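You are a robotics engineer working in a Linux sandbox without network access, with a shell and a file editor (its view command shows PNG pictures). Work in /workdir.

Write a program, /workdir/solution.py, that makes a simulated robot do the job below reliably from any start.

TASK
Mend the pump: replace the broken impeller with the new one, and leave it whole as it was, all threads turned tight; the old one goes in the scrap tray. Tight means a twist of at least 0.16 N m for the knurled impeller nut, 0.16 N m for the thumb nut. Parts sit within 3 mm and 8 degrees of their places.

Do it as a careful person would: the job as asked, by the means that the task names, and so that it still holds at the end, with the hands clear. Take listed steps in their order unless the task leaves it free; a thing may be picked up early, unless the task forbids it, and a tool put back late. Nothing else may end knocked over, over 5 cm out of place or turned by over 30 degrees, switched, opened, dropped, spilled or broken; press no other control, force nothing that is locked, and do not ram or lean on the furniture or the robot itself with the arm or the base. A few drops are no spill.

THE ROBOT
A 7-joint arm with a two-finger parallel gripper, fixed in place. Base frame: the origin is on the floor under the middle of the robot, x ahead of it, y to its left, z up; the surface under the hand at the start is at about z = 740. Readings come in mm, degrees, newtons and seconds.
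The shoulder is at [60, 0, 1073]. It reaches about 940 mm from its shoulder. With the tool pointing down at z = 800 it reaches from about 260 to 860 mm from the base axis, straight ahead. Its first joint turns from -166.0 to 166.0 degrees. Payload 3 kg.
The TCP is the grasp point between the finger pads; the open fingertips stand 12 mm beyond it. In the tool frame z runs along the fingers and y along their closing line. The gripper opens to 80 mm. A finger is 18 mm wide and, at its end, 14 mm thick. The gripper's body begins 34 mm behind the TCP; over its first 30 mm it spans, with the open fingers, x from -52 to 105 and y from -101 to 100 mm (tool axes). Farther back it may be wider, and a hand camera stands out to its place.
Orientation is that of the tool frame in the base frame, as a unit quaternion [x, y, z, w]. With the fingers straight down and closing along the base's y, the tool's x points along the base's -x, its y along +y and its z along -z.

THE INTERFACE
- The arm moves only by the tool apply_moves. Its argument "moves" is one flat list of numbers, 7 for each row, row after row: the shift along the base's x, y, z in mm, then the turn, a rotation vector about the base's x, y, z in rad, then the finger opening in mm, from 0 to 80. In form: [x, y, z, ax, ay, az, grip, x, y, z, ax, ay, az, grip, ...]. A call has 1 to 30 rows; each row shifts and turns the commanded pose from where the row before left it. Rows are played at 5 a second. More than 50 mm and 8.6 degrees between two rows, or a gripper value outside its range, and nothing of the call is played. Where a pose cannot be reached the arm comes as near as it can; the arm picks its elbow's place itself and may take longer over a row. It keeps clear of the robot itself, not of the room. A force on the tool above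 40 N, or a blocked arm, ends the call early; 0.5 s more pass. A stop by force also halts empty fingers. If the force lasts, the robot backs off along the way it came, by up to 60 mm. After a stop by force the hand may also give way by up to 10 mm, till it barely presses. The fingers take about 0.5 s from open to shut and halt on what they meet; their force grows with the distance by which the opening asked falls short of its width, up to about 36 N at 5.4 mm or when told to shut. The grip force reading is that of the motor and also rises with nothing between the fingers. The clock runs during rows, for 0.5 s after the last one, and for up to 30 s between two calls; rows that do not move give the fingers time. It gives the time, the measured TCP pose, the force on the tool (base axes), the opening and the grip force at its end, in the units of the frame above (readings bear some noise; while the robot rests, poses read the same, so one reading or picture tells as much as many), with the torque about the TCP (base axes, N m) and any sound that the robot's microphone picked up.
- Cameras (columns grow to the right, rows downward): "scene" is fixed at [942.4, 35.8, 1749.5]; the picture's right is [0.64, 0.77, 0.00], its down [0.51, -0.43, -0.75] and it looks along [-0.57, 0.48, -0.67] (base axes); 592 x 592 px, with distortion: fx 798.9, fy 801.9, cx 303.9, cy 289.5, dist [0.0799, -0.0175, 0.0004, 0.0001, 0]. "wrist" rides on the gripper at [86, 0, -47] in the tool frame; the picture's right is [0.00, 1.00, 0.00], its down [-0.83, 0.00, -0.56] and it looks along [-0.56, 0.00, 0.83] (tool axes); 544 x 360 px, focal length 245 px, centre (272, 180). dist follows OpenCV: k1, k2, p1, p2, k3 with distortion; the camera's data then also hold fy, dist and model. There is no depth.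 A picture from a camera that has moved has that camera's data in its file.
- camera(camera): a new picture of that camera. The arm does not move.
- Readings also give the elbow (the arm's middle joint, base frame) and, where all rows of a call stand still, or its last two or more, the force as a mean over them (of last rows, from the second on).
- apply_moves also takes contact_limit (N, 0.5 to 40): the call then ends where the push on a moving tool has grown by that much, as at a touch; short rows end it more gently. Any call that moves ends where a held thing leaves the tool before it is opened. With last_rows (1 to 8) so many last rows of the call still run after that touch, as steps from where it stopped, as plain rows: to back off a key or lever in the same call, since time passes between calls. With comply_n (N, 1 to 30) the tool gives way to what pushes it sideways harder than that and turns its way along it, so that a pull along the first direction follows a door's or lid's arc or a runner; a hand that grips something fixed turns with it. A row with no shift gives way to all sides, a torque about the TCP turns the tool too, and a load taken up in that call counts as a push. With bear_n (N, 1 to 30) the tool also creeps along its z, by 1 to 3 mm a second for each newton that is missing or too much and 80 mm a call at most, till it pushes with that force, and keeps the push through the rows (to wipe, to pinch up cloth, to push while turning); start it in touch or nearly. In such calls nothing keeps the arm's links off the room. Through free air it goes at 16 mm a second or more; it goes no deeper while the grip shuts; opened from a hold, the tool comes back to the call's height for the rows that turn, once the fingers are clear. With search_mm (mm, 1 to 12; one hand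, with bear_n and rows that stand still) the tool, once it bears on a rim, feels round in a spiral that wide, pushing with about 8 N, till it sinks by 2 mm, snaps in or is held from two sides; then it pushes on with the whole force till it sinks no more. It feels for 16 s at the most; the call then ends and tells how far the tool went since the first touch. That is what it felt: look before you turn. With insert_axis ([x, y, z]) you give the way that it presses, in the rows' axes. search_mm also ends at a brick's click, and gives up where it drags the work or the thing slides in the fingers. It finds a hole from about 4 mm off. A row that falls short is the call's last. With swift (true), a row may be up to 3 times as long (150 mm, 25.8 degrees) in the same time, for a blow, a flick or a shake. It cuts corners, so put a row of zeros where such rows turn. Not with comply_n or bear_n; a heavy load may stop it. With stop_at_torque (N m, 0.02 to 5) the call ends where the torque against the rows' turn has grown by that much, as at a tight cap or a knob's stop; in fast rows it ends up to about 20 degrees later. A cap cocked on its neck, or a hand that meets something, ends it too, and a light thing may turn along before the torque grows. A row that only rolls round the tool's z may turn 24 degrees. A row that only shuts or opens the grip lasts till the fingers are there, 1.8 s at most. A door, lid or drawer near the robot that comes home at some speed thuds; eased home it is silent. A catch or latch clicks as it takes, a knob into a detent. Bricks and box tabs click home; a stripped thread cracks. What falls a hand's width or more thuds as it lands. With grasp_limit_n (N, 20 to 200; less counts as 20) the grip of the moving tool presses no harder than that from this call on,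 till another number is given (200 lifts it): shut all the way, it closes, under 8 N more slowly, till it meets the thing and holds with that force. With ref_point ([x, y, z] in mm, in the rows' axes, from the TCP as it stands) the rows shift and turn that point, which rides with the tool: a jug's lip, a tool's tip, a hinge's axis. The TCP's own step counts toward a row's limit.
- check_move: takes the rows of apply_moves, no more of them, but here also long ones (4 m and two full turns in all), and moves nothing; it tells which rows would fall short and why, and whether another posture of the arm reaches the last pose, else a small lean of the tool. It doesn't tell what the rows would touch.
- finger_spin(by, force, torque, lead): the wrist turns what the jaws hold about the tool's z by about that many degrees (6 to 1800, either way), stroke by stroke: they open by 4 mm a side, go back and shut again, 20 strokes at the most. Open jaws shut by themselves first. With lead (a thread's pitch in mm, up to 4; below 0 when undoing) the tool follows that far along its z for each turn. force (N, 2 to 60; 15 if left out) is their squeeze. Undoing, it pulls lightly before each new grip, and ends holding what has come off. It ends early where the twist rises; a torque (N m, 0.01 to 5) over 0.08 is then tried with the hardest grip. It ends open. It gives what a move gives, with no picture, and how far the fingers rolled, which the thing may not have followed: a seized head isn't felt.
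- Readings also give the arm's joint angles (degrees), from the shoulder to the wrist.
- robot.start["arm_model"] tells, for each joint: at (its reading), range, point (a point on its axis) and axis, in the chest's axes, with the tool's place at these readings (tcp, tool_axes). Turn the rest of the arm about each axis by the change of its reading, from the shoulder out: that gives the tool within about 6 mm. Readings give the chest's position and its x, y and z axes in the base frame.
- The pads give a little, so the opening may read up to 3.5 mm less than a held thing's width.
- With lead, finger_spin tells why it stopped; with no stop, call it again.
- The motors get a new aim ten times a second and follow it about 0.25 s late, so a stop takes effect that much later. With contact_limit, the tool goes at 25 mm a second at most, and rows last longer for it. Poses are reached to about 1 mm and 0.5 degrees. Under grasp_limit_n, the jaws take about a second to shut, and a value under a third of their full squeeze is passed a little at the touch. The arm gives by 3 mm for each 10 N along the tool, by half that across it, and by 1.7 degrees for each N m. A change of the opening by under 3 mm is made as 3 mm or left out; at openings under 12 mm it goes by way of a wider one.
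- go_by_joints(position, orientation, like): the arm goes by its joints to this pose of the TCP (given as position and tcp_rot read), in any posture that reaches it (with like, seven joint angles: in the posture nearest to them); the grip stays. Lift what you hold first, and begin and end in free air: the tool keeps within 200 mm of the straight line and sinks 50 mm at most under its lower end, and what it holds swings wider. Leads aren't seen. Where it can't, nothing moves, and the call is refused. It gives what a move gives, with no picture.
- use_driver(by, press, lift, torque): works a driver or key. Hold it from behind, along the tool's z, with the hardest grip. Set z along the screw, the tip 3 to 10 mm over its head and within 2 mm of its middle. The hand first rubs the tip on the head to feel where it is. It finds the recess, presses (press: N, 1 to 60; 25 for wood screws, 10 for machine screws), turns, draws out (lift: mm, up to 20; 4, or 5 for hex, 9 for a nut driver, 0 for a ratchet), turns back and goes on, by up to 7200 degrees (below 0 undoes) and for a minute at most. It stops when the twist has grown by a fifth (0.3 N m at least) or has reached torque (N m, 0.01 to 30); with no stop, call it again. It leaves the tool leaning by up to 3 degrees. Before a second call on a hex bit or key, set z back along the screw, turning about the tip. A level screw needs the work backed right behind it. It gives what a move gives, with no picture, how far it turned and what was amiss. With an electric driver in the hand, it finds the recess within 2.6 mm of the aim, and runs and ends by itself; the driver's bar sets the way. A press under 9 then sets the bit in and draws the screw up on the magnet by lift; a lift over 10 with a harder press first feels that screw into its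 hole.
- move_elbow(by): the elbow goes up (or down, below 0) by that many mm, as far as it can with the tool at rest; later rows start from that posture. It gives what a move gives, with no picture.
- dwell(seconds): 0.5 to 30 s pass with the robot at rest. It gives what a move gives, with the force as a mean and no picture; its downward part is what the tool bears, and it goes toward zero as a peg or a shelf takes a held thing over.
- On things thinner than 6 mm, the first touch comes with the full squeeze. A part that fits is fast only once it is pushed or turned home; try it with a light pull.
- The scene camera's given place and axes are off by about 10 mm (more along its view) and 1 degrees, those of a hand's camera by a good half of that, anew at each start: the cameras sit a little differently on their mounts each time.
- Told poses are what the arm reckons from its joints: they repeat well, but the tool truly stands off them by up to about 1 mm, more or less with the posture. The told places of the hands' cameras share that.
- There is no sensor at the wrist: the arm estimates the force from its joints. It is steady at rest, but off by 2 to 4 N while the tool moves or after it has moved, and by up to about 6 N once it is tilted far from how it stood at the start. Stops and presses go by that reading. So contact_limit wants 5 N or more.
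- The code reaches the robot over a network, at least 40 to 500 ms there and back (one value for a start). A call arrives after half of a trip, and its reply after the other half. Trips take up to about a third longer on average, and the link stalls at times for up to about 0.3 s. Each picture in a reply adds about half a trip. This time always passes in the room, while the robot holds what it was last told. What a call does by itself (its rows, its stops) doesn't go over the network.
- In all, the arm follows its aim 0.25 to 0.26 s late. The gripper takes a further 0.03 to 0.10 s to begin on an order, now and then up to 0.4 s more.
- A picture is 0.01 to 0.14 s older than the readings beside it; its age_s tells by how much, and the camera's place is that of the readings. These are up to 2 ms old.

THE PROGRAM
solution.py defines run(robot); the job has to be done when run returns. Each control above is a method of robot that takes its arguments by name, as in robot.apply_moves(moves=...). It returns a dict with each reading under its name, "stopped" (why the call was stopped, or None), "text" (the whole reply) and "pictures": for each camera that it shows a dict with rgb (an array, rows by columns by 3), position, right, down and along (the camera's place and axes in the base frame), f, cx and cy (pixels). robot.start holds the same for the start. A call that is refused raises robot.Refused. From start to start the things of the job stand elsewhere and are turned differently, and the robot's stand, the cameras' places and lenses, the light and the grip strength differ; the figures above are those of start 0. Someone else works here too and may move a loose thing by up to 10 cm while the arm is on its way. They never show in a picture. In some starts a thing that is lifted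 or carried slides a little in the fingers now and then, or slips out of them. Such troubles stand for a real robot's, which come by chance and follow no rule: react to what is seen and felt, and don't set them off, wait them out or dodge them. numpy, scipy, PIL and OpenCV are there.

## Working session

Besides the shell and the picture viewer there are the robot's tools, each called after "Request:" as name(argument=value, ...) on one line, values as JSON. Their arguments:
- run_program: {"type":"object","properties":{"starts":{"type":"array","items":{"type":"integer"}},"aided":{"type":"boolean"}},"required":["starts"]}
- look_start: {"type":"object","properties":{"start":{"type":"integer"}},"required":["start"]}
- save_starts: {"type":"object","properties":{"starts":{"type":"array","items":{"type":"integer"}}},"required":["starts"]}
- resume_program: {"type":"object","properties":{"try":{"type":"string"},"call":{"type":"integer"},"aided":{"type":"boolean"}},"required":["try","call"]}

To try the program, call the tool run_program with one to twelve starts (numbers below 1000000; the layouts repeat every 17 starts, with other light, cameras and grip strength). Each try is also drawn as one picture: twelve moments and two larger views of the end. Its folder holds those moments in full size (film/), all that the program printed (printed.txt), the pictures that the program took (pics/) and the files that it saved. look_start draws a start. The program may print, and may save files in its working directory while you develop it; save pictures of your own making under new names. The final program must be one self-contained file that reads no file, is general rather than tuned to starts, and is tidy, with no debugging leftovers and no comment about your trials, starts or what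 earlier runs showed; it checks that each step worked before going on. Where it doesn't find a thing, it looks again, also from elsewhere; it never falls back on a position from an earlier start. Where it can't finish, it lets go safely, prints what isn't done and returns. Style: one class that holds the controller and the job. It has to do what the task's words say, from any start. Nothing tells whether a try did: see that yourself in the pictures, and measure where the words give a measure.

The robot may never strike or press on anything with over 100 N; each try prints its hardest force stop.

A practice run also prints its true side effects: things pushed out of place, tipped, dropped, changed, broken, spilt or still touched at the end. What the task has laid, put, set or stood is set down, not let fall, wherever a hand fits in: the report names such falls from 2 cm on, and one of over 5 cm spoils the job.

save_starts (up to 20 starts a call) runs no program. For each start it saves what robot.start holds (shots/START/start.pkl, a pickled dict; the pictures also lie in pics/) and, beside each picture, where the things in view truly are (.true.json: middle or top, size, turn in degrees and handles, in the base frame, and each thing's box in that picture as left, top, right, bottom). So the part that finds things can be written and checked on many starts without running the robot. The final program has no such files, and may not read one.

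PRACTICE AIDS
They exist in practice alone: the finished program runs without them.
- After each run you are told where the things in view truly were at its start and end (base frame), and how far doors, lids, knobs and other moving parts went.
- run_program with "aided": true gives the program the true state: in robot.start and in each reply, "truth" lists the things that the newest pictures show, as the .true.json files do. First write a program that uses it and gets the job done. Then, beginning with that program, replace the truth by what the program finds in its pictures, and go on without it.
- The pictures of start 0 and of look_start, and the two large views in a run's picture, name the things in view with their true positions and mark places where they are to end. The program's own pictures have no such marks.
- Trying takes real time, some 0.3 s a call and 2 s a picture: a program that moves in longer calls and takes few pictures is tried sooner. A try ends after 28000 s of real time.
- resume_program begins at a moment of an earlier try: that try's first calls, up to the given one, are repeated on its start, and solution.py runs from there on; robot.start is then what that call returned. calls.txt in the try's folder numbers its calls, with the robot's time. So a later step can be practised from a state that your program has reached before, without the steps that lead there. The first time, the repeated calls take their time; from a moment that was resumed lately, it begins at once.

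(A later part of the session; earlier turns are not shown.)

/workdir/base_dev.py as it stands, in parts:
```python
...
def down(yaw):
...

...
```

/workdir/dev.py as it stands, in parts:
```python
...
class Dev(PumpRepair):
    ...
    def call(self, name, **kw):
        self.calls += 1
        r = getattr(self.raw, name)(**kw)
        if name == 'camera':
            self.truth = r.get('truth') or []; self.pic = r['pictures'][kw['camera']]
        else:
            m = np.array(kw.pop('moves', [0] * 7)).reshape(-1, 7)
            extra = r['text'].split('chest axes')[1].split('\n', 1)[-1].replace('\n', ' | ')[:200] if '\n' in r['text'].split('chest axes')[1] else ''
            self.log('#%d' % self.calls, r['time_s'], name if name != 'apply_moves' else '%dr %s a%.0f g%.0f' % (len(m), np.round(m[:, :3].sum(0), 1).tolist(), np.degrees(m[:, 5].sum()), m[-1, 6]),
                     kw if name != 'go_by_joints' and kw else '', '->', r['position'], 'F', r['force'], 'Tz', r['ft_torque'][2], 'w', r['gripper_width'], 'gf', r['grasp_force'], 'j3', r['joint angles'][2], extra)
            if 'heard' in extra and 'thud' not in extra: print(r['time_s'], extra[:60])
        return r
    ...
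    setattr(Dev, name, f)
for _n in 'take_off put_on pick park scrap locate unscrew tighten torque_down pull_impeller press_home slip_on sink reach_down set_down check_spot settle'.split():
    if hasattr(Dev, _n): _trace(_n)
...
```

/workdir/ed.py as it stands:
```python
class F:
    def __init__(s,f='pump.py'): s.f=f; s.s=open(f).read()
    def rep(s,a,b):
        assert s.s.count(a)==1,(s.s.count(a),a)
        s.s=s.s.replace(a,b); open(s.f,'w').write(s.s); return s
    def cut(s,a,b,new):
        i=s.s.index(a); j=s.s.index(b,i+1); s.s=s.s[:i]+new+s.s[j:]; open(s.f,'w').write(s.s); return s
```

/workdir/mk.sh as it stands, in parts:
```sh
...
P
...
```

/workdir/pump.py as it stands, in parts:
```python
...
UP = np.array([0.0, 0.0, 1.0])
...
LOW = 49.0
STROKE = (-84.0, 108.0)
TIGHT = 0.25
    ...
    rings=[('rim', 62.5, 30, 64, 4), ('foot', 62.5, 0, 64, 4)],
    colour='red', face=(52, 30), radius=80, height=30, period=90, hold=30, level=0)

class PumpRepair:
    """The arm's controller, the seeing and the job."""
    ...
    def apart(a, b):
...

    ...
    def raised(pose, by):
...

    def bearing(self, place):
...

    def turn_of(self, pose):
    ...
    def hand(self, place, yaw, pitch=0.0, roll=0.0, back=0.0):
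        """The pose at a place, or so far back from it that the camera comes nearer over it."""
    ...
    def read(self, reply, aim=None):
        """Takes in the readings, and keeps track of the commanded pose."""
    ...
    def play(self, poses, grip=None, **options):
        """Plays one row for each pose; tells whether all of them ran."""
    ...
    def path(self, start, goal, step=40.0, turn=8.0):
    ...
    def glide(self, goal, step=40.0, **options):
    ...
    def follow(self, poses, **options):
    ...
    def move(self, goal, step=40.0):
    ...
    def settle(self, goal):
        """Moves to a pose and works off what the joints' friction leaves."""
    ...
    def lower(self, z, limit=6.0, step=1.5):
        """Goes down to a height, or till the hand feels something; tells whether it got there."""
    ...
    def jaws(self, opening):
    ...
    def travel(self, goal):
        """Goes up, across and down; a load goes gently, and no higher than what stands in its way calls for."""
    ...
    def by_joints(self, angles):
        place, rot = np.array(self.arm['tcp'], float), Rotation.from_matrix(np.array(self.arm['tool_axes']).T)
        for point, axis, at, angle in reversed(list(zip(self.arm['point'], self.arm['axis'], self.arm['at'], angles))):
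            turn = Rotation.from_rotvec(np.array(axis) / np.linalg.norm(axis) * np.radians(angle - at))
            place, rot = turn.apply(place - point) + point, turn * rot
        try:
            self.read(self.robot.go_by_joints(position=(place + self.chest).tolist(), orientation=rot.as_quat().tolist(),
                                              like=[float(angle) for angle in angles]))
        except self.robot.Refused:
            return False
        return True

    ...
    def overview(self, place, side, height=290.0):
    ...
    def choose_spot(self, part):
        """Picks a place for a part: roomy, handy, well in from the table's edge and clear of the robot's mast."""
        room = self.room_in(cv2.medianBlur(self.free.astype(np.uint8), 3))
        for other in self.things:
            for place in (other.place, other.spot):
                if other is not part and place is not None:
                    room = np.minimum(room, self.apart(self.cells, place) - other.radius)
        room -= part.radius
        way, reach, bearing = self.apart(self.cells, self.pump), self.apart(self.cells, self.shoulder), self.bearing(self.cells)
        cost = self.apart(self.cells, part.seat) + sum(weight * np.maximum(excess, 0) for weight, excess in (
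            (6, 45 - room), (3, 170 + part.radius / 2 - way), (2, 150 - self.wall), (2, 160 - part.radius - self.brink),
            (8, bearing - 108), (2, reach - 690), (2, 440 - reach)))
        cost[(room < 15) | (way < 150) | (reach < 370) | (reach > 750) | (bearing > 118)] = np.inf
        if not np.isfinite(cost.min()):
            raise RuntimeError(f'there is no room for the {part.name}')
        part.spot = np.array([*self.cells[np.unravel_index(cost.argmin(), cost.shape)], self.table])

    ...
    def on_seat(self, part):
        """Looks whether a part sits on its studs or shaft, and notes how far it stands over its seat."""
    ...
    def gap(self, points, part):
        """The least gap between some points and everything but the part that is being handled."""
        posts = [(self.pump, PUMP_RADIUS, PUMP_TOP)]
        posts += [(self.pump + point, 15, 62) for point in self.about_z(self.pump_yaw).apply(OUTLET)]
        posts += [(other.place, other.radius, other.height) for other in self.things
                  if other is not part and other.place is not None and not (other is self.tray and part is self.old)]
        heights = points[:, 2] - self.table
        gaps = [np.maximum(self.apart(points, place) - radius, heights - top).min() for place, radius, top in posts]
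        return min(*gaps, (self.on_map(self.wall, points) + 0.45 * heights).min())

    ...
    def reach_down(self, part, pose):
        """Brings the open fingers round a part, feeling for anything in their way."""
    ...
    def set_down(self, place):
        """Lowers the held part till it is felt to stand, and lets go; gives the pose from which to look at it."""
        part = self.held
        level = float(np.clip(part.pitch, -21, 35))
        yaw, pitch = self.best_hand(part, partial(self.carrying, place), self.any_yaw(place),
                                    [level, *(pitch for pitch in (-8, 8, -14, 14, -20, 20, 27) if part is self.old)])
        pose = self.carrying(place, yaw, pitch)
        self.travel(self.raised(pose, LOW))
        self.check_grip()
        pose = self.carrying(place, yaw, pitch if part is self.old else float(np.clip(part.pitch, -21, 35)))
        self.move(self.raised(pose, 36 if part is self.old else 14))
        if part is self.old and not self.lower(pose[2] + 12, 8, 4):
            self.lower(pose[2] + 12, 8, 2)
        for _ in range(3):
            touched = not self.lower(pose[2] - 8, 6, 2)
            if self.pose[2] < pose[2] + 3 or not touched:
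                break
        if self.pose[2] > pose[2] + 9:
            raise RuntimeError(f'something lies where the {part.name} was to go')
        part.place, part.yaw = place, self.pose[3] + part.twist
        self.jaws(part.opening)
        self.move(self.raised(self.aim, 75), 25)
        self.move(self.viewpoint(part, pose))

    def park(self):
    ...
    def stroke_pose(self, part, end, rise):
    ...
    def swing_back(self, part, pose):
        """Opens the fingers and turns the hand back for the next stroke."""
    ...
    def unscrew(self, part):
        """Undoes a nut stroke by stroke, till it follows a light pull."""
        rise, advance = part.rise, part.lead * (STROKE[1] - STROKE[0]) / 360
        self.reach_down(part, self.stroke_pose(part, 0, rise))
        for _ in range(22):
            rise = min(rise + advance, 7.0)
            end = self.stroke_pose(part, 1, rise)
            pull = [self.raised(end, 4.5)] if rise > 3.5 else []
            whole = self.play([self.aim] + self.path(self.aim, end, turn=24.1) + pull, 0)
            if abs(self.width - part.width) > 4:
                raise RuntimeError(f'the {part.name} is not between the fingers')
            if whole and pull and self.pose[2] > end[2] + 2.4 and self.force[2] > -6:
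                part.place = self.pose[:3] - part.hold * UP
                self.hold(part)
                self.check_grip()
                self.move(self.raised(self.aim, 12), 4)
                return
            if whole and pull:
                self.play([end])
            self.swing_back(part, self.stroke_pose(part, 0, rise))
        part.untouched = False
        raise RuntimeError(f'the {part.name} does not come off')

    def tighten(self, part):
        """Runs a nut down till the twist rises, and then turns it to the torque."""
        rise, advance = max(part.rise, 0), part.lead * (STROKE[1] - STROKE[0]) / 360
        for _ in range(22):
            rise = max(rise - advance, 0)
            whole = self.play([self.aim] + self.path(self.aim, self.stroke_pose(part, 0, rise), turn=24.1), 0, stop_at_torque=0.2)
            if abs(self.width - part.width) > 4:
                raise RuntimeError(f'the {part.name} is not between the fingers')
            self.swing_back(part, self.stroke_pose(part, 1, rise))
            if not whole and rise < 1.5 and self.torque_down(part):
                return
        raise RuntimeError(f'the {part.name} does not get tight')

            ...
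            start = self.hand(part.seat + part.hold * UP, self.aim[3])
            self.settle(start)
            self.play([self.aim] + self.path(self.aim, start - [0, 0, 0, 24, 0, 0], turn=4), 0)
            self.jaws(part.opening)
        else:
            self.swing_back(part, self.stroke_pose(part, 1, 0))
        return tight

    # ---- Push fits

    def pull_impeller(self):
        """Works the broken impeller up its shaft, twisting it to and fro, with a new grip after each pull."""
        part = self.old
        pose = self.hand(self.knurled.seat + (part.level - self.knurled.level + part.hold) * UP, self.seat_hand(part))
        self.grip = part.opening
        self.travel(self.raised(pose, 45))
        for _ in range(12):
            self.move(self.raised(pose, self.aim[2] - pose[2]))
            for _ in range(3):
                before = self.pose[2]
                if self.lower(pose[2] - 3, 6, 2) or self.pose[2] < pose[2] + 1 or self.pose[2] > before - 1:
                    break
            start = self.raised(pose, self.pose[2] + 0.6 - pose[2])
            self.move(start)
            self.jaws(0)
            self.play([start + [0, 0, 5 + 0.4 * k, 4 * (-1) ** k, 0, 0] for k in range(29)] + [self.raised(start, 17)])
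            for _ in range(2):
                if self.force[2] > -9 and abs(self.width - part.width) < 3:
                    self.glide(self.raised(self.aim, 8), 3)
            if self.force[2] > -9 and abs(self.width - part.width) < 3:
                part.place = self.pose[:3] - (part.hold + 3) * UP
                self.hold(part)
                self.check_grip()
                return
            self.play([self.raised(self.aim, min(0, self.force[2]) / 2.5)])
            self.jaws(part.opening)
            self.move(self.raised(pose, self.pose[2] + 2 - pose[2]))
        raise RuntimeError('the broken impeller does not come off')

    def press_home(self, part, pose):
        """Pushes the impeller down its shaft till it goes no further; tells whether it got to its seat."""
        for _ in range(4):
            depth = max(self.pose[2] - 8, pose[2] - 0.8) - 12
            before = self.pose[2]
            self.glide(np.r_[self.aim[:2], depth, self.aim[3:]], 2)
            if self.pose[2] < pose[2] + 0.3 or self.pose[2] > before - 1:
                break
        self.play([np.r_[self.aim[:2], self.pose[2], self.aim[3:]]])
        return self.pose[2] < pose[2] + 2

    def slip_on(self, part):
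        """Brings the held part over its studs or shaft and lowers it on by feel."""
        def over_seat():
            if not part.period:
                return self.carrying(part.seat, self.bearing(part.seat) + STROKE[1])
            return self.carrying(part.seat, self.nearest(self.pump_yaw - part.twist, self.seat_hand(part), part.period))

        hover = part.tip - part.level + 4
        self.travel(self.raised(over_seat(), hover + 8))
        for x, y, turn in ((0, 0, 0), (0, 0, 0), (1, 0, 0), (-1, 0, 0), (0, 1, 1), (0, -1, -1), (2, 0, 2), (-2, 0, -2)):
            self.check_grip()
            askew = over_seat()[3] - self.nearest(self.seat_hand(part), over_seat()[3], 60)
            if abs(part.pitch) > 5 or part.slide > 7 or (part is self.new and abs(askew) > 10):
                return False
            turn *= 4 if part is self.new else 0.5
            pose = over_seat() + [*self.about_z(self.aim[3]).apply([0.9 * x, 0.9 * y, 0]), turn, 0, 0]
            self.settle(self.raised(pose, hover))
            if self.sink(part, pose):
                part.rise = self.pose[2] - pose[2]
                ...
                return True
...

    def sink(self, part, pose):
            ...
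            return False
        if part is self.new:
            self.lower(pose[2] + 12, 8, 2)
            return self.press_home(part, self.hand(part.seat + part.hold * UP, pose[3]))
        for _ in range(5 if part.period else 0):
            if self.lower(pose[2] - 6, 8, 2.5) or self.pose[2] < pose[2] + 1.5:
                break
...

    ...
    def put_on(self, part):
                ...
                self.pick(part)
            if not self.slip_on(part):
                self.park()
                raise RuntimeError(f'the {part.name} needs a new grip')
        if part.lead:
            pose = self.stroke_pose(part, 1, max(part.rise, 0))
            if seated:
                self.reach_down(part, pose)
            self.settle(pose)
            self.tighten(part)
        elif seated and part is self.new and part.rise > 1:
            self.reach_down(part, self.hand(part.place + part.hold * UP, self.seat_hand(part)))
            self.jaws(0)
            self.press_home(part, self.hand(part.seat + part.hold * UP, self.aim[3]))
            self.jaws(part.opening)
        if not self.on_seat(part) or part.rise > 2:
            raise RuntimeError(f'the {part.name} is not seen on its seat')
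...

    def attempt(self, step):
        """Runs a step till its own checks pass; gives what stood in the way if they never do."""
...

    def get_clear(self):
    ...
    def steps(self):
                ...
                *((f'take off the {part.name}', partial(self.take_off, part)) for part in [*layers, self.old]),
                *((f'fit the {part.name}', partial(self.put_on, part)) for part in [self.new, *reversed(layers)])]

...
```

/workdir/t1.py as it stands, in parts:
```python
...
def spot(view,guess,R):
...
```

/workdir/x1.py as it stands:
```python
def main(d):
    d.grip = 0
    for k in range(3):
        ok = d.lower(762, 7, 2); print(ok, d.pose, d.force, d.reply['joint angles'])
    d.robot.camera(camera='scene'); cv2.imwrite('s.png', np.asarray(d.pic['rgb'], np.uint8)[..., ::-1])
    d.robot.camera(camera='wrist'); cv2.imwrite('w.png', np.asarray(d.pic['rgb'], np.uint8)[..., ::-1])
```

```bash
cd /workdir && python3 - <<'E'
from ed import F
f=F('pump.py')
f.rep("STROKE = (-84.0, 108.0)","STROKE = (-83.0, 107.0)")
f.rep("colour='red', face=(52, 30), radius=80,","colour='red', face=(52, 30), radius=86,")
f.rep("whole = self.play([self.aim] + self.path(self.aim, end, turn=24.1) + pull, 0)","whole = self.play([self.aim] + self.path(self.aim, end, turn=23.9) + pull, 0)")
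f.cut("    def tighten(self","    # ---- Push fits",'''    def tighten(self, part, rise):
        """One stroke down to a height over the seat. On a tight nut the pads slip, at a torque well over the one asked."""
        self.swing_back(part, self.stroke_pose(part, 1, rise))
        whole = self.play([self.aim] + self.path(self.aim, self.stroke_pose(part, 0, rise), turn=23.9), 0)
        if abs(self.width - part.width) > 4:
            raise RuntimeError(f'the {part.name} is not between the fingers')
        return whole

    def run_down(self, part):
        """Turns a nut as often as its height calls for, and twice more, since its thread may catch late."""
        rise, advance = max(part.rise, 0), part.lead * (STROKE[1] - STROKE[0]) / 360
        for _ in range(30):
            if rise > -2 * part.lead and self.tighten(part, max(rise - advance / 2, 0)):
                rise -= advance

    def torque_down(self, part):
        """Goes on till the nut is felt to take the torque, and gives it one more stroke."""
        for _ in range(8):
            self.swing_back(part, self.stroke_pose(part, 1, 0))
            reply = self.robot.finger_spin(by=120, force=60, torque=TIGHT)
            self.read(reply)
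            if self.tighten(part, 0) and 'torque' in (reply['stopped'] or ''):
                self.jaws(part.opening)
                return
        raise RuntimeError(f'the {part.name} does not get tight')

''')
f.cut("    def press_home(self","    def slip_on",'''    def press_home(self):
        """Pushes the new impeller down, with the fingertips on its hub at either side of the shaft."""
        part = self.new
        pose = self.hand(part.seat + (part.height + 12) * UP, self.aim[3])
        over = self.raised(pose, max(part.rise + 8, part.tip - part.level - part.height + 4))
        self.move(over)
        self.jaws(14)
        self.settle(over)
        self.lower(pose[2], 6, 2)
        self.play([self.aim] * 15, bear_n=28)
        self.move(over, 10)
        self.grip = part.opening

''')
f.cut("            askew = over_seat()","                return False\n            turn","""            if abs(part.pitch) > 5 or part.slide > 7:
""")
f.cut("        if part is self.new:\n            self.lower(pose[2] + 12","        for _ in range(5 if part.period","""        if part is self.new:
            for _ in range(2):
                self.lower(pose[2] + 13, 9, 2)
            return self.pose[2] < pose[2] + 23.5
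""")
f.cut("            if not self.slip_on(part):","        if not self.on_seat(part) or part.rise > 2","""            if not self.slip_on(part):
                part.spot = None
                self.park()
                raise RuntimeError(f'the {part.name} needs a new grip')
        if part.lead:
            if seated:
                self.reach_down(part, self.stroke_pose(part, 1, max(part.rise, 0)))
            self.run_down(part)
            self.torque_down(part)
        elif part is self.new:
            self.press_home()
""")
f.rep('''    def attempt(self, step):''','''    def retighten(self, part):
        """Goes over a thumb nut again, as it eases while its neighbours draw the cage down."""
        self.grip = part.opening
        self.travel(self.stroke_pose(part, 1, 30))
        self.reach_down(part, self.stroke_pose(part, 1, 0))
        self.torque_down(part)

    def attempt(self, step):''')
f.rep("""for part in [self.new, *reversed(layers)])]""","""for part in [self.new, *reversed(layers)]),
                *((f'retighten the {part.name}', partial(self.retighten, part)) for part in reversed(self.nuts))]""")
f.rep("""        posts += [(other.place, other.radius, other.height) for other in self.things
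                  if other is not part and other.place is not None and not (other is self.tray and part is self.old)]
""","""        for other in self.things:
            if other is not part and other.place is not None and not (other is self.tray and part is self.old):
                posts += [(other.place, other.radius, min(other.height, 30)), (other.place, min(other.radius, 20), other.height)]
""")
f.rep("        room -= part.radius\n","        room -= max(part.radius, 25)\n")
f.rep("(6, 45 - room)","(6, 38 - room)")
f.cut("        self.move(self.raised(pose, 36 if part is self.old else 14))","        if self.pose[2] > pose[2] + 9:","""        self.move(self.raised(pose, self.aim[2] - pose[2]))
        for _ in range(4):
            before = self.pose[2]
            if self.lower(pose[2] - 8, 6, 2.5) or self.pose[2] < pose[2] + 3 or self.pose[2] > before - 1:
                break
""")
f.rep("""        if self.pose[2] > pose[2] + 9:
""","""        if self.pose[2] > pose[2] + 9:
            self.move(self.raised(pose, LOW))
""")
f=F('dev.py')
f.rep("unscrew tighten torque_down","unscrew run_down retighten torque_down")
f.rep("""            extra = r['text'].split('chest axes')[1].split('\\n', 1)[-1].replace('\\n', ' | ')[:200] if""","""            extra = ' | '.join(l for l in r['text'].split('chest axes')[1].split('\\n')[1:] if 'stops so far' not in l)[:200] if""")
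E
grep -n "def swing_back" -A6 pump.py; grep -n "def set_down" -A26 pump.py
```

```text
865:    def swing_back(self, part, pose):
866-        """Opens the fingers and turns the hand back for the next stroke."""
867-        level = self.hand(self.aim[:3], self.aim[3])
868-        self.play([self.aim, level] + self.path(level, pose, turn=23.9), part.opening)
869-        self.raise_elbow()
870-
871-    def unscrew(self, part):
801:    def set_down(self, place):
802-        """Lowers the held part till it is felt to stand, and lets go; gives the pose from which to look at it."""
803-        part = self.held
804-        level = float(np.clip(part.pitch, -21, 35))
805-        yaw, pitch = self.best_hand(part, partial(self.carrying, place), self.any_yaw(place),
806-                                    [level, *(pitch for pitch in (-8, 8, -14, 14, -20, 20, 27) if part is self.old)])
807-        pose = self.carrying(place, yaw, pitch)
808-        self.travel(self.raised(pose, LOW))
809-        self.check_grip()
810-        pose = self.carrying(place, yaw, pitch if part is self.old else float(np.clip(part.pitch, -21, 35)))
811-        self.move(self.raised(pose, self.aim[2] - pose[2]))
812-        for _ in range(4):
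813-            before = self.pose[2]
814-            if self.lower(pose[2] - 8, 6, 2.5) or self.pose[2] < pose[2] + 3 or self.pose[2] > before - 1:
815-                break
816-        if self.pose[2] > pose[2] + 9:
817-            self.move(self.raised(pose, LOW))
818-            raise RuntimeError(f'something lies where the {part.name} was to go')
819-        part.place, part.yaw = place, self.pose[3] + part.twist
820-        self.jaws(part.opening)
821-        self.move(self.raised(self.aim, 75), 25)
822-        self.move(self.viewpoint(part, pose))
823-
824-    def park(self):
825-        part = self.held
826-        if part.spot is None:
827-            self.choose_spot(part)
```

```bash
cd /workdir && cat > drop.py <<'E'
class Over(Exception): pass
RNG = None
def drop_follow(self, poses, **options):
    part = self.held
    want = getattr(self, 'drops', {}).get(part.name) if part else None
    if want and not options and len(poses) > 4:
        rs = np.array([self.apart(p, self.pump) for p in poses])
        cross = np.flatnonzero(np.diff(np.sign(rs - want[0])))
        if len(cross):
            want = want.pop(0); k = cross[0] + 1
            if not self.drops[part.name]: del self.drops[part.name]
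            if k > 24: PumpRepair.follow(self, poses[:k - 24]); poses = poses[k - 24:]; k = 24
            rows, last = [], self.aim
            for j, pose in enumerate(poses[:k + 2]):
                rows += [*(pose - last)[:3], *(self.turn_of(pose) * self.turn_of(last).inv()).as_rotvec(), 0 if j <= k else part.width + 14]; last = pose
            reply = self.robot.apply_moves(moves=[float(v) for v in rows]); self.grip = part.width + 14
            reply = self.robot.dwell(seconds=1.5)
            self.dropped = (part, rs[k], self.pose[2])
            try: self.read(dict(reply, gripper_width=0.0))
            finally: self.width = reply['gripper_width']
    return PumpRepair.follow(self, poses, **options)
Dev.follow = drop_follow
def fallen_truth(d, part, truths):
    key = {'impeller nut': 'knurled'}.get(part.name, part.name.rstrip(' 123'))
    ts = [t for t in truths if key in t['name'] and t.get('centre')]
    known = [o.place for o in d.nuts if o is not part] if 'thumb' in key else []
    ts = [t for t in ts if all(d.apart(t['centre'], p) > 5 for p in known)]
    return ts[0] if ts else None
E
cat drop.py > x1.py; cat >> x1.py <<'E'
def main(d):
    rng = np.random.default_rng(int(abs(np.asarray(d.robot.start['pictures']['scene']['rgb'], int).sum())))
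    d.attempt(d.survey)
    d.drops = {n.name: [rng.uniform(56, 120)] for n in d.nuts}
    for part, chance, far in ((d.cage, .3, 125), (d.plate, .35, 125), (d.knurled, .5, 100), (d.old, .7, 110), (d.new, 1, 110)):
        if rng.random() < chance: d.drops[part.name] = [rng.uniform(5, far)]
    for title, step in d.steps()[1:9]:
        d.dropped = None
        try: step()
        except RuntimeError as e:
            part = step.args[0]
            if not d.dropped: print('natural', str(e))
            d.get_clear(); n0 = d.n + 1; at = part.place; truths = []
            for side in (0, 90, 180, -90):
                d.overview(at, side, 215); truths += d.truth
            d.call('camera', camera='scene'); t = fallen_truth(d, part, truths + d.truth)
            pickle.dump({k: v for k, v in vars(d).items() if k not in ('robot', 'raw', 'f', 'pic', 'reply', 'cells', 'dropped')}, open('state%02d.pkl' % (n0 + 20), 'wb'))
            r = t and d.apart(t['centre'], d.pump)
            print('DROP', part.name, 'L', n0, 'at r%.0f' % d.apart(at, d.pump), '->', t and 'r%.0f moved %.0f z%.0f tilt %s' % (r, d.apart(t['centre'], at), t['centre'][2] - 740, t.get('tilt')))
            if not t: part.place = None; continue
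            part.place = np.array([*t['centre'][:2], d.table])
            if r < 64 + (part.radius if part.radius > 30 else 0) and part not in d.nuts: break
E
./mk.sh "$(cat x1.py)"
```

```text
(no output)
```

Request:
run_program(starts=[1,2,4,6,7,10,11,13,14,15,16,17], aided=true)

```text
start 1: the program ran to its end; ended at 543 s after 287 calls; force stops 0; side effects: none; picture: runs/035_start1/film.png
truly, at the start (base frame, mm): new impeller middle [336.0, 539.0, 753.0], turned -78.0 degrees; suction plate middle [0.0, 615.0, 815.0], turned 0.0 degrees; strainer cage middle [0.0, 615.0, 831.0], turned 0.0 degrees; thumb nut middle [0.0, 669.0, 845.0], turned 0.0 degrees; thumb nut middle [-47.0, 588.0, 845.0], turned 0.0 degrees; thumb nut middle [47.0, 588.0, 845.0], turned 0.0 degrees; scrap top [186.0, 565.0, 744.0], turned -19.0 degrees; scrap tray middle [186.0, 565.0, 755.0], turned -19.0 degrees
truly, at the end (base frame, mm): new impeller middle [336.0, 539.0, 753.0], turned -78.0 degrees; suction plate middle [-170.0, 491.0, 749.0], turned 40.0 degrees; strainer cage middle [-199.0, 641.0, 761.0], turned 7.0 degrees; knurled impeller nut middle [-5.0, 562.0, 813.0], turned 94.0 degrees; thumb nut middle [97.0, 511.0, 753.0], turned 7.0 degrees; thumb nut middle [120.0, 664.0, 747.0], turned 64.0 degrees; broken impeller middle [0.0, 615.0, 800.0], turned 0.0 degrees; scrap top [186.0, 565.0, 744.0], turned -19.0 degrees; scrap tray middle [186.0, 565.0, 755.0], turned -19.0 degrees; leaflet middle [103.0, 870.0, 873.0], turned 8.0 degrees
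DROP thumb nut 1 L 14 at r94 -> r91 moved 4 z13 tilt 0
DROP thumb nut 2 L 21 at r128 -> r143 moved 60 z13 tilt 90
DROP thumb nut 3 L 28 at r132 -> r131 moved 9 z7 tilt 0
DROP impeller nut L 45 at r63 -> r53 moved 11 z73 tilt 0
t 542.1 pics 48 calls 287

start 2: the program ran to its end; ended at 603 s after 292 calls; force stops 0; side effects: rw foot on the floor; picture: runs/035_start2/film.png
truly, at the start (base frame, mm): new impeller middle [182.0, 569.0, 753.0], turned 136.0 degrees; suction plate middle [50.0, 715.0, 815.0], turned 0.0 degrees; strainer cage middle [50.0, 715.0, 831.0], turned 0.0 degrees; thumb nut middle [50.0, 769.0, 845.0], turned 0.0 degrees; thumb nut middle [3.0, 688.0, 845.0], turned 0.0 degrees; thumb nut middle [97.0, 688.0, 845.0], turned 0.0 degrees; scrap top [254.0, 759.0, 744.0], turned -177.0 degrees
truly, at the end (base frame, mm): new impeller middle [185.0, 560.0, 753.0], turned 130.0 degrees; suction plate middle [195.0, 650.0, 762.0], turned 14.0 degrees; strainer cage middle [-146.0, 656.0, 761.0], turned 32.0 degrees; knurled impeller nut middle [27.0, 719.0, 810.0], turned 93.0 degrees; thumb nut middle [-29.0, 612.0, 747.0], turned 58.0 degrees; broken impeller middle [50.0, 715.0, 800.0], turned 0.0 degrees; scrap top [294.0, 775.0, 744.0], turned -160.0 degrees; leaflet middle [142.0, 1004.0, 873.0], turned 12.0 degrees; scrap tray middle [294.0, 775.0, 755.0], turned -160.0 degrees
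DROP thumb nut 1 L 14 at r105 -> r129 moved 24 z7 tilt 0
DROP thumb nut 2 L 21 at r121 -> r130 moved 12 z7 tilt 0
DROP thumb nut 3 L 28 at r95 -> r462 moved 367 z-733 tilt 180
DROP suction plate L 40 at r109 -> r159 moved 50 z22 tilt 12
DROP impeller nut L 47 at r41 -> r24 moved 21 z70 tilt 90
t 601.9 pics 50 calls 292

start 4: the program ran to its end; ended at 439 s after 244 calls; force stops 0; side effects: none; picture: runs/035_start4/film.png
truly, at the start (base frame, mm): new impeller middle [317.0, 569.0, 753.0], turned 128.0 degrees; suction plate middle [150.0, 665.0, 815.0], turned 0.0 degrees; strainer cage middle [150.0, 665.0, 831.0], turned 0.0 degrees; thumb nut middle [150.0, 719.0, 845.0], turned 0.0 degrees; thumb nut middle [103.0, 638.0, 845.0], turned 0.0 degrees; thumb nut middle [197.0, 638.0, 845.0], turned 0.0 degrees; scrap top [384.0, 739.0, 744.0], turned -4.0 degrees
truly, at the end (base frame, mm): new impeller middle [317.0, 569.0, 753.0], turned 128.0 degrees; suction plate middle [160.0, 662.0, 858.0], turned -1.0 degrees; strainer cage middle [-2.0, 639.0, 761.0], turned 19.0 degrees; thumb nut middle [269.0, 561.0, 753.0], turned -28.0 degrees; broken impeller middle [150.0, 665.0, 800.0], turned 0.0 degrees; scrap top [384.0, 739.0, 744.0], turned -4.0 degrees; leaflet middle [248.0, 922.0, 873.0], turned -1.0 degrees; scrap tray middle [384.0, 739.0, 755.0], turned -4.0 degrees
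DROP thumb nut 1 L 14 at r97 -> r282 moved 189 z7 tilt 0
DROP thumb nut 2 L 21 at r70 -> r243 moved 176 z7 tilt 0
DROP thumb nut 3 L 28 at r79 -> r158 moved 80 z13 tilt 145
DROP strainer cage L 35 at r139 -> r154 moved 15 z21 tilt 0
DROP suction plate L 42 at r27 -> r11 moved 16 z118 tilt 0
t 438.5 pics 45 calls 244

start 6: the program ran to its end; ended at 704 s after 338 calls; force stops 0; side effects: none; picture: runs/035_start6/film.png
truly, at the start (base frame, mm): new impeller middle [124.0, 760.0, 753.0], turned 17.0 degrees; suction plate middle [50.0, 615.0, 815.0], turned 0.0 degrees; strainer cage middle [50.0, 615.0, 831.0], turned 0.0 degrees; thumb nut middle [50.0, 669.0, 845.0], turned 0.0 degrees; thumb nut middle [3.0, 588.0, 845.0], turned 0.0 degrees; thumb nut middle [97.0, 588.0, 845.0], turned 0.0 degrees; scrap top [292.0, 619.0, 744.0], turned 121.0 degrees; scrap tray middle [292.0, 619.0, 755.0], turned 121.0 degrees
truly, at the end (base frame, mm): new impeller middle [158.0, 823.0, 754.0], turned 29.0 degrees; suction plate middle [-125.0, 489.0, 750.0], turned 35.0 degrees; strainer cage middle [-150.0, 645.0, 761.0], turned 3.0 degrees; knurled impeller nut middle [-22.0, 686.0, 753.0], turned 0.0 degrees; thumb nut middle [149.0, 583.0, 753.0], turned 89.0 degrees; thumb nut middle [180.0, 624.0, 747.0], turned -60.0 degrees; broken impeller middle [293.0, 620.0, 757.0], turned -5.0 degrees; scrap top [292.0, 620.0, 744.0], turned 121.0 degrees; scrap tray middle [292.0, 620.0, 755.0], turned 121.0 degrees; leaflet middle [141.0, 953.0, 873.0], turned -1.0 degrees
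DROP thumb nut 1 L 14 at r94 -> r104 moved 15 z13 tilt 90
DROP thumb nut 2 L 21 at r115 -> r108 moved 42 z7 tilt 180
DROP thumb nut 3 L 28 at r128 -> r130 moved 49 z7 tilt 180
DROP impeller nut L 45 at r104 -> r101 moved 3 z13 tilt 0
DROP new impeller L 57 at r52 -> r234 moved 182 z14 tilt 180
t 703.3 pics 60 calls 338

start 7: the program ran to its end; ended at 437 s after 234 calls; force stops 0; side effects: none; picture: runs/035_start7/film.png
truly, at the start (base frame, mm): new impeller middle [244.0, 584.0, 753.0], turned 44.0 degrees; suction plate middle [150.0, 715.0, 815.0], turned 0.0 degrees; strainer cage middle [150.0, 715.0, 831.0], turned 0.0 degrees; thumb nut middle [150.0, 769.0, 845.0], turned 0.0 degrees; thumb nut middle [103.0, 688.0, 845.0], turned 0.0 degrees; thumb nut middle [197.0, 688.0, 845.0], turned 0.0 degrees; scrap top [352.0, 743.0, 744.0], turned -21.0 degrees
truly, at the end (base frame, mm): new impeller middle [244.0, 584.0, 753.0], turned 44.0 degrees; suction plate middle [27.0, 682.0, 804.0], turned 13.0 degrees; strainer cage middle [-46.0, 665.0, 761.0], turned 24.0 degrees; knurled impeller nut middle [150.0, 715.0, 821.0], turned 0.0 degrees; thumb nut middle [325.0, 623.0, 747.0], turned -128.0 degrees; thumb nut middle [249.0, 652.0, 747.0], turned 89.0 degrees; broken impeller middle [150.0, 715.0, 800.0], turned 0.0 degrees; scrap top [353.0, 743.0, 744.0], turned -21.0 degrees; scrap tray middle [353.0, 743.0, 755.0], turned -21.0 degrees; leaflet middle [198.0, 1029.0, 873.0], turned 4.0 degrees
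DROP thumb nut 1 L 14 at r92 -> r197 moved 108 z7 tilt 0
DROP thumb nut 2 L 21 at r92 -> r80 moved 16 z19 tilt 90
DROP thumb nut 3 L 28 at r130 -> r116 moved 22 z7 tilt 0
DROP suction plate L 40 at r136 -> r128 moved 9 z64 tilt 11
t 436.3 pics 43 calls 234

start 10: the program ran to its end; ended at 530 s after 280 calls; force stops 0; side effects: none; picture: runs/035_start10/film.png
truly, at the start (base frame, mm): new impeller middle [313.0, 490.0, 753.0], turned 179.0 degrees; suction plate middle [200.0, 615.0, 815.0], turned 0.0 degrees; strainer cage middle [200.0, 615.0, 831.0], turned 0.0 degrees; thumb nut middle [200.0, 669.0, 845.0], turned 0.0 degrees; thumb nut middle [153.0, 588.0, 845.0], turned 0.0 degrees; thumb nut middle [247.0, 588.0, 845.0], turned 0.0 degrees; scrap top [363.0, 632.0, 744.0], turned 0.0 degrees
truly, at the end (base frame, mm): new impeller middle [313.0, 490.0, 753.0], turned 179.0 degrees; suction plate middle [-29.0, 501.0, 749.0], turned 25.0 degrees; strainer cage middle [-35.0, 666.0, 761.0], turned 22.0 degrees; knurled impeller nut middle [177.0, 614.0, 812.0], turned 76.0 degrees; thumb nut middle [80.0, 635.0, 753.0], turned 141.0 degrees; thumb nut middle [97.0, 453.0, 753.0], turned 119.0 degrees; thumb nut middle [434.0, 497.0, 747.0], turned 46.0 degrees; broken impeller middle [200.0, 615.0, 800.0], turned 0.0 degrees; scrap top [363.0, 632.0, 744.0], turned 0.0 degrees; scrap tray middle [363.0, 632.0, 755.0], turned 0.0 degrees; leaflet middle [233.0, 904.0, 873.0], turned 10.0 degrees
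DROP thumb nut 1 L 14 at r132 -> r121 moved 11 z13 tilt 90
DROP thumb nut 2 L 21 at r76 -> r191 moved 143 z13 tilt 90
DROP thumb nut 3 L 28 at r80 -> r262 moved 182 z7 tilt 180
DROP impeller nut L 46 at r54 -> r23 moved 31 z72 tilt 134
t 529.4 pics 49 calls 280

start 11: the program ran to its end; ended at 441 s after 233 calls; force stops 0; side effects: none; picture: runs/035_start11/film.png
truly, at the start (base frame, mm): new impeller middle [221.0, 496.0, 753.0], turned -159.0 degrees; suction plate middle [100.0, 665.0, 815.0], turned 0.0 degrees; strainer cage middle [100.0, 665.0, 831.0], turned 0.0 degrees; thumb nut middle [100.0, 719.0, 845.0], turned 0.0 degrees; thumb nut middle [53.0, 638.0, 845.0], turned 0.0 degrees; thumb nut middle [147.0, 638.0, 845.0], turned 0.0 degrees; scrap top [305.0, 653.0, 744.0], turned 125.0 degrees; scrap tray middle [305.0, 653.0, 755.0], turned 125.0 degrees
truly, at the end (base frame, mm): new impeller middle [221.0, 496.0, 753.0], turned -159.0 degrees; suction plate middle [176.0, 624.0, 802.0], turned -1.0 degrees; strainer cage middle [-100.0, 635.0, 761.0], turned 25.0 degrees; knurled impeller nut middle [100.0, 665.0, 821.0], turned 0.0 degrees; thumb nut middle [-22.0, 718.0, 747.0], turned -16.0 degrees; thumb nut middle [27.0, 602.0, 753.0], turned 96.0 degrees; thumb nut middle [80.0, 542.0, 747.0], turned 77.0 degrees; broken impeller middle [100.0, 665.0, 800.0], turned 0.0 degrees; scrap top [312.0, 654.0, 744.0], turned 122.0 degrees; scrap tray middle [312.0, 654.0, 755.0], turned 122.0 degrees; leaflet middle [217.0, 965.0, 873.0], turned 2.0 degrees
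DROP thumb nut 1 L 14 at r114 -> r133 moved 34 z7 tilt 0
DROP thumb nut 2 L 21 at r99 -> r96 moved 3 z13 tilt 0
DROP thumb nut 3 L 28 at r113 -> r124 moved 12 z7 tilt 0
390 slid strainer cage [0.2, -0.0, 43.7, 0.0]
DROP suction plate L 40 at r107 -> r86 moved 29 z62 tilt 67
t 440.2 pics 43 calls 233

start 13: the program ran to its end; ended at 549 s after 287 calls; force stops 0; side effects: none; picture: runs/035_start13/film.png
truly, at the start (base frame, mm): new impeller middle [389.0, 564.0, 753.0], turned -130.0 degrees; suction plate middle [200.0, 665.0, 815.0], turned 0.0 degrees; strainer cage middle [200.0, 665.0, 831.0], turned 0.0 degrees; thumb nut middle [200.0, 719.0, 845.0], turned 0.0 degrees; thumb nut middle [153.0, 638.0, 845.0], turned 0.0 degrees; thumb nut middle [247.0, 638.0, 845.0], turned 0.0 degrees; scrap top [397.0, 768.0, 744.0], turned -15.0 degrees
truly, at the end (base frame, mm): new impeller middle [389.0, 564.0, 753.0], turned -130.0 degrees; suction plate middle [-165.0, 650.0, 749.0], turned 19.0 degrees; strainer cage middle [1.0, 630.0, 761.0], turned 20.0 degrees; knurled impeller nut middle [220.0, 678.0, 810.0], turned 22.0 degrees; thumb nut middle [145.0, 730.0, 753.0], turned 55.0 degrees; thumb nut middle [105.0, 596.0, 747.0], turned 106.0 degrees; thumb nut middle [320.0, 641.0, 747.0], turned 96.0 degrees; broken impeller middle [200.0, 665.0, 800.0], turned 0.0 degrees; scrap top [397.0, 768.0, 744.0], turned -15.0 degrees; scrap tray middle [397.0, 768.0, 755.0], turned -15.0 degrees; leaflet middle [97.0, 968.0, 873.0], turned -2.0 degrees
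DROP thumb nut 1 L 14 at r85 -> r84 moved 3 z13 tilt 0
DROP thumb nut 2 L 21 at r84 -> r117 moved 33 z7 tilt 0
DROP thumb nut 3 L 28 at r131 -> r123 moved 9 z7 tilt 0
DROP impeller nut L 45 at r27 -> r24 moved 18 z70 tilt 90
t 548.2 pics 48 calls 287

start 14: the program ran to its end; ended at 388 s after 218 calls; force stops 1, the hardest at 40 N; side effects: none; picture: runs/035_start14/film.png
truly, at the start (base frame, mm): new impeller middle [361.0, 593.0, 753.0], turned -104.0 degrees; suction plate middle [200.0, 715.0, 815.0], turned 0.0 degrees; strainer cage middle [200.0, 715.0, 831.0], turned 0.0 degrees; thumb nut middle [200.0, 769.0, 845.0], turned 0.0 degrees; thumb nut middle [153.0, 688.0, 845.0], turned 0.0 degrees; thumb nut middle [247.0, 688.0, 845.0], turned 0.0 degrees; scrap top [401.0, 781.0, 744.0], turned 21.0 degrees
truly, at the end (base frame, mm): new impeller middle [362.0, 592.0, 753.0], turned -104.0 degrees; suction plate middle [200.0, 715.0, 815.0], turned 0.0 degrees; strainer cage middle [200.0, 716.0, 831.0], turned 0.0 degrees; thumb nut middle [-29.0, 625.0, 747.0], turned 133.0 degrees; thumb nut middle [130.0, 608.0, 753.0], turned -153.0 degrees; thumb nut middle [414.0, 647.0, 747.0], turned -80.0 degrees; scrap top [401.0, 781.0, 744.0], turned 21.0 degrees; scrap tray middle [401.0, 781.0, 755.0], turned 21.0 degrees; leaflet middle [175.0, 1002.0, 873.0], turned 7.0 degrees
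DROP thumb nut 1 L 14 at r117 -> r246 moved 142 z7 tilt 180
DROP thumb nut 2 L 21 at r98 -> r128 moved 30 z13 tilt 90
DROP thumb nut 3 L 28 at r78 -> r225 moved 148 z7 tilt 0
natural the strainer cage slipped out of the fingers
DROP strainer cage L 36 at r0 -> r1 moved 1 z91 tilt 0
t 387.8 pics 39 calls 218

start 15: the program ran to its end; ended at 745 s after 354 calls; force stops 0; side effects: rw worn was dropped, not set down; picture: runs/035_start15/film.png
truly, at the start (base frame, mm): new impeller middle [291.0, 583.0, 753.0], turned -8.0 degrees; suction plate middle [150.0, 665.0, 815.0], turned 0.0 degrees; strainer cage middle [150.0, 665.0, 831.0], turned 0.0 degrees; thumb nut middle [150.0, 719.0, 845.0], turned 0.0 degrees; thumb nut middle [103.0, 638.0, 845.0], turned 0.0 degrees; thumb nut middle [197.0, 638.0, 845.0], turned 0.0 degrees; scrap top [375.0, 769.0, 744.0], turned 16.0 degrees
truly, at the end (base frame, mm): new impeller middle [297.0, 602.0, 754.0], turned -173.0 degrees; suction plate middle [436.0, 580.0, 749.0], turned -18.0 degrees; strainer cage middle [-51.0, 638.0, 769.0], turned 24.0 degrees; knurled impeller nut middle [55.0, 709.0, 752.0], turned 92.0 degrees; thumb nut middle [-64.0, 707.0, 747.0], turned 101.0 degrees; thumb nut middle [60.0, 575.0, 747.0], turned 70.0 degrees; thumb nut middle [241.0, 633.0, 747.0], turned 47.0 degrees; broken impeller middle [284.0, 665.0, 753.0], turned -69.0 degrees; scrap top [375.0, 769.0, 744.0], turned 16.0 degrees; scrap tray middle [375.0, 769.0, 755.0], turned 16.0 degrees; leaflet middle [95.0, 981.0, 873.0], turned 6.0 degrees
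DROP thumb nut 1 L 14 at r97 -> r218 moved 124 z7 tilt 0
DROP thumb nut 2 L 21 at r127 -> r127 moved 3 z7 tilt 0
DROP thumb nut 3 L 28 at r117 -> r112 moved 6 z7 tilt 0
DROP impeller nut L 50 at r93 -> r104 moved 14 z12 tilt 90
DROP broken impeller L 56 at r65 -> r134 moved 74 z13 tilt 0
DROP new impeller L 63 at r58 -> r160 moved 102 z14 tilt 180
t 744.2 pics 66 calls 354

start 16: the program ran to its end; ended at 659 s after 348 calls; force stops 0; side effects: rw nut on the floor; rw worn was dropped, not set down; picture: runs/035_start16/film.png
truly, at the start (base frame, mm): new impeller middle [161.0, 476.0, 753.0], turned 87.0 degrees; suction plate middle [150.0, 615.0, 815.0], turned 0.0 degrees; strainer cage middle [150.0, 615.0, 831.0], turned 0.0 degrees; thumb nut middle [150.0, 669.0, 845.0], turned 0.0 degrees; thumb nut middle [103.0, 588.0, 845.0], turned 0.0 degrees; thumb nut middle [197.0, 588.0, 845.0], turned 0.0 degrees; scrap top [389.0, 662.0, 744.0], turned -99.0 degrees; leaflet middle [64.0, 836.0, 873.0], turned -4.0 degrees
truly, at the end (base frame, mm): new impeller middle [112.0, 488.0, 753.0], turned 90.0 degrees; suction plate middle [325.0, 489.0, 749.0], turned -14.0 degrees; knurled impeller nut middle [-944.0, 423.0, 12.0], turned 41.0 degrees; thumb nut middle [39.0, 522.0, 747.0], turned 37.0 degrees; thumb nut middle [247.0, 554.0, 747.0], turned 106.0 degrees; broken impeller middle [355.0, 617.0, 783.0], turned -53.0 degrees; scrap top [395.0, 661.0, 744.0], turned -96.0 degrees; scrap tray middle [395.0, 661.0, 755.0], turned -96.0 degrees; leaflet middle [64.0, 836.0, 873.0], turned -4.0 degrees
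DROP thumb nut 1 L 14 at r99 -> r337 moved 245 z7 tilt 0
DROP thumb nut 2 L 21 at r126 -> r145 moved 21 z7 tilt 0
DROP thumb nut 3 L 28 at r98 -> r114 moved 26 z7 tilt 0
DROP impeller nut L 45 at r96 -> r1111 moved 1015 z-728 tilt 90
DROP broken impeller L 51 at r92 -> r205 moved 116 z43 tilt 0
natural the fingers missed the new impeller
DROP new impeller L 56 at r140 -> r133 moved 50 z13 tilt 0
t 658.4 pics 59 calls 348

start 17: the program ran to its end; ended at 611 s after 277 calls; force stops 0; side effects: none; picture: runs/035_start17/film.png
truly, at the start (base frame, mm): new impeller middle [315.0, 517.0, 753.0], turned 45.0 degrees; suction plate middle [200.0, 665.0, 815.0], turned 0.0 degrees; strainer cage middle [200.0, 665.0, 831.0], turned 0.0 degrees; thumb nut middle [200.0, 719.0, 845.0], turned 0.0 degrees; thumb nut middle [153.0, 638.0, 845.0], turned 0.0 degrees; thumb nut middle [247.0, 638.0, 845.0], turned 0.0 degrees; scrap top [395.0, 687.0, 744.0], turned -63.0 degrees
truly, at the end (base frame, mm): new impeller middle [315.0, 517.0, 753.0], turned 45.0 degrees; suction plate middle [-164.0, 649.0, 749.0], turned 19.0 degrees; strainer cage middle [-1.0, 635.0, 761.0], turned 21.0 degrees; knurled impeller nut middle [143.0, 679.0, 813.0], turned 139.0 degrees; thumb nut middle [169.0, 869.0, 753.0], turned 111.0 degrees; thumb nut middle [-32.0, 553.0, 747.0], turned 75.0 degrees; thumb nut middle [293.0, 599.0, 753.0], turned -4.0 degrees; broken impeller middle [200.0, 665.0, 800.0], turned 0.0 degrees; scrap top [396.0, 687.0, 744.0], turned -63.0 degrees; scrap tray middle [396.0, 687.0, 755.0], turned -63.0 degrees; leaflet middle [288.0, 994.0, 873.0], turned -8.0 degrees
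DROP thumb nut 1 L 14 at r71 -> r206 moved 142 z13 tilt 90
DROP thumb nut 2 L 21 at r118 -> r258 moved 149 z7 tilt 0
DROP thumb nut 3 L 28 at r98 -> r114 moved 24 z13 tilt 90
DROP impeller nut L 45 at r68 -> r59 moved 9 z73 tilt 0
t 609.6 pics 48 calls 277
```

```bash
cd /workdir && cat > x1.py <<'E'
def main(d):
    place = d.cage.spot.copy(); b = d.bearing(place); d.grip = 30
    print(place, b)
    for yaw, pitches in ((b + 180, (0, 30, 45, 55, 65, 75, 85)), (b, (-20, -30, -40, -55))):
        d.travel(d.hand(place + 150 * UP, yaw))
        for p in pitches:
            goal = d.hand(place + 110 * UP, yaw, p)
            if p == 85:
                row = [*(goal - d.aim)[:3], *(d.turn_of(goal) * d.turn_of(d.aim).inv()).as_rotvec(), 30]
                r = d.raw.check_move(moves=[float(v) for v in row]); print({k: v for k, v in r.items() if k != 'pictures'})
                r = d.raw.check_move(moves=[float(v) for v in row] + [0, 600, 0, 0, 0, 0, 30]); print({k: v for k, v in r.items() if k != 'pictures'})
            ok = d.glide(goal); d.play([d.aim])
            if not ok: print(p, 'short'); continue
            for _ in range(3):
                before = d.pose[2]
                if d.lower(d.table + 4, 8, 3) or d.pose[2] > before - 1: break
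            print(p, 'h %.1f' % (d.pose[2] - d.table), np.round(d.pose[3:]), d.force, d.reply['joint angles'])
            if p in (65, -40): d.robot.camera(camera='scene'); cv2.imwrite('s%d.png' % p, np.asarray(d.pic['rgb'], np.uint8)[..., ::-1])
            d.move(d.raised(d.aim, d.table + 110 - d.aim[2]))
        d.move(d.hand(place + 150 * UP, yaw))
E
./mk.sh "$(cat x1.py)" 032_start9:1; python3 lv.py 4 0.72 035_start11:40,41 035_start2:47,48 035_start6:57,58 035_start7:21,40 035_start15:63,50 035_start4:42,28
```

```text
032_start9 STEP 1 call 22
```

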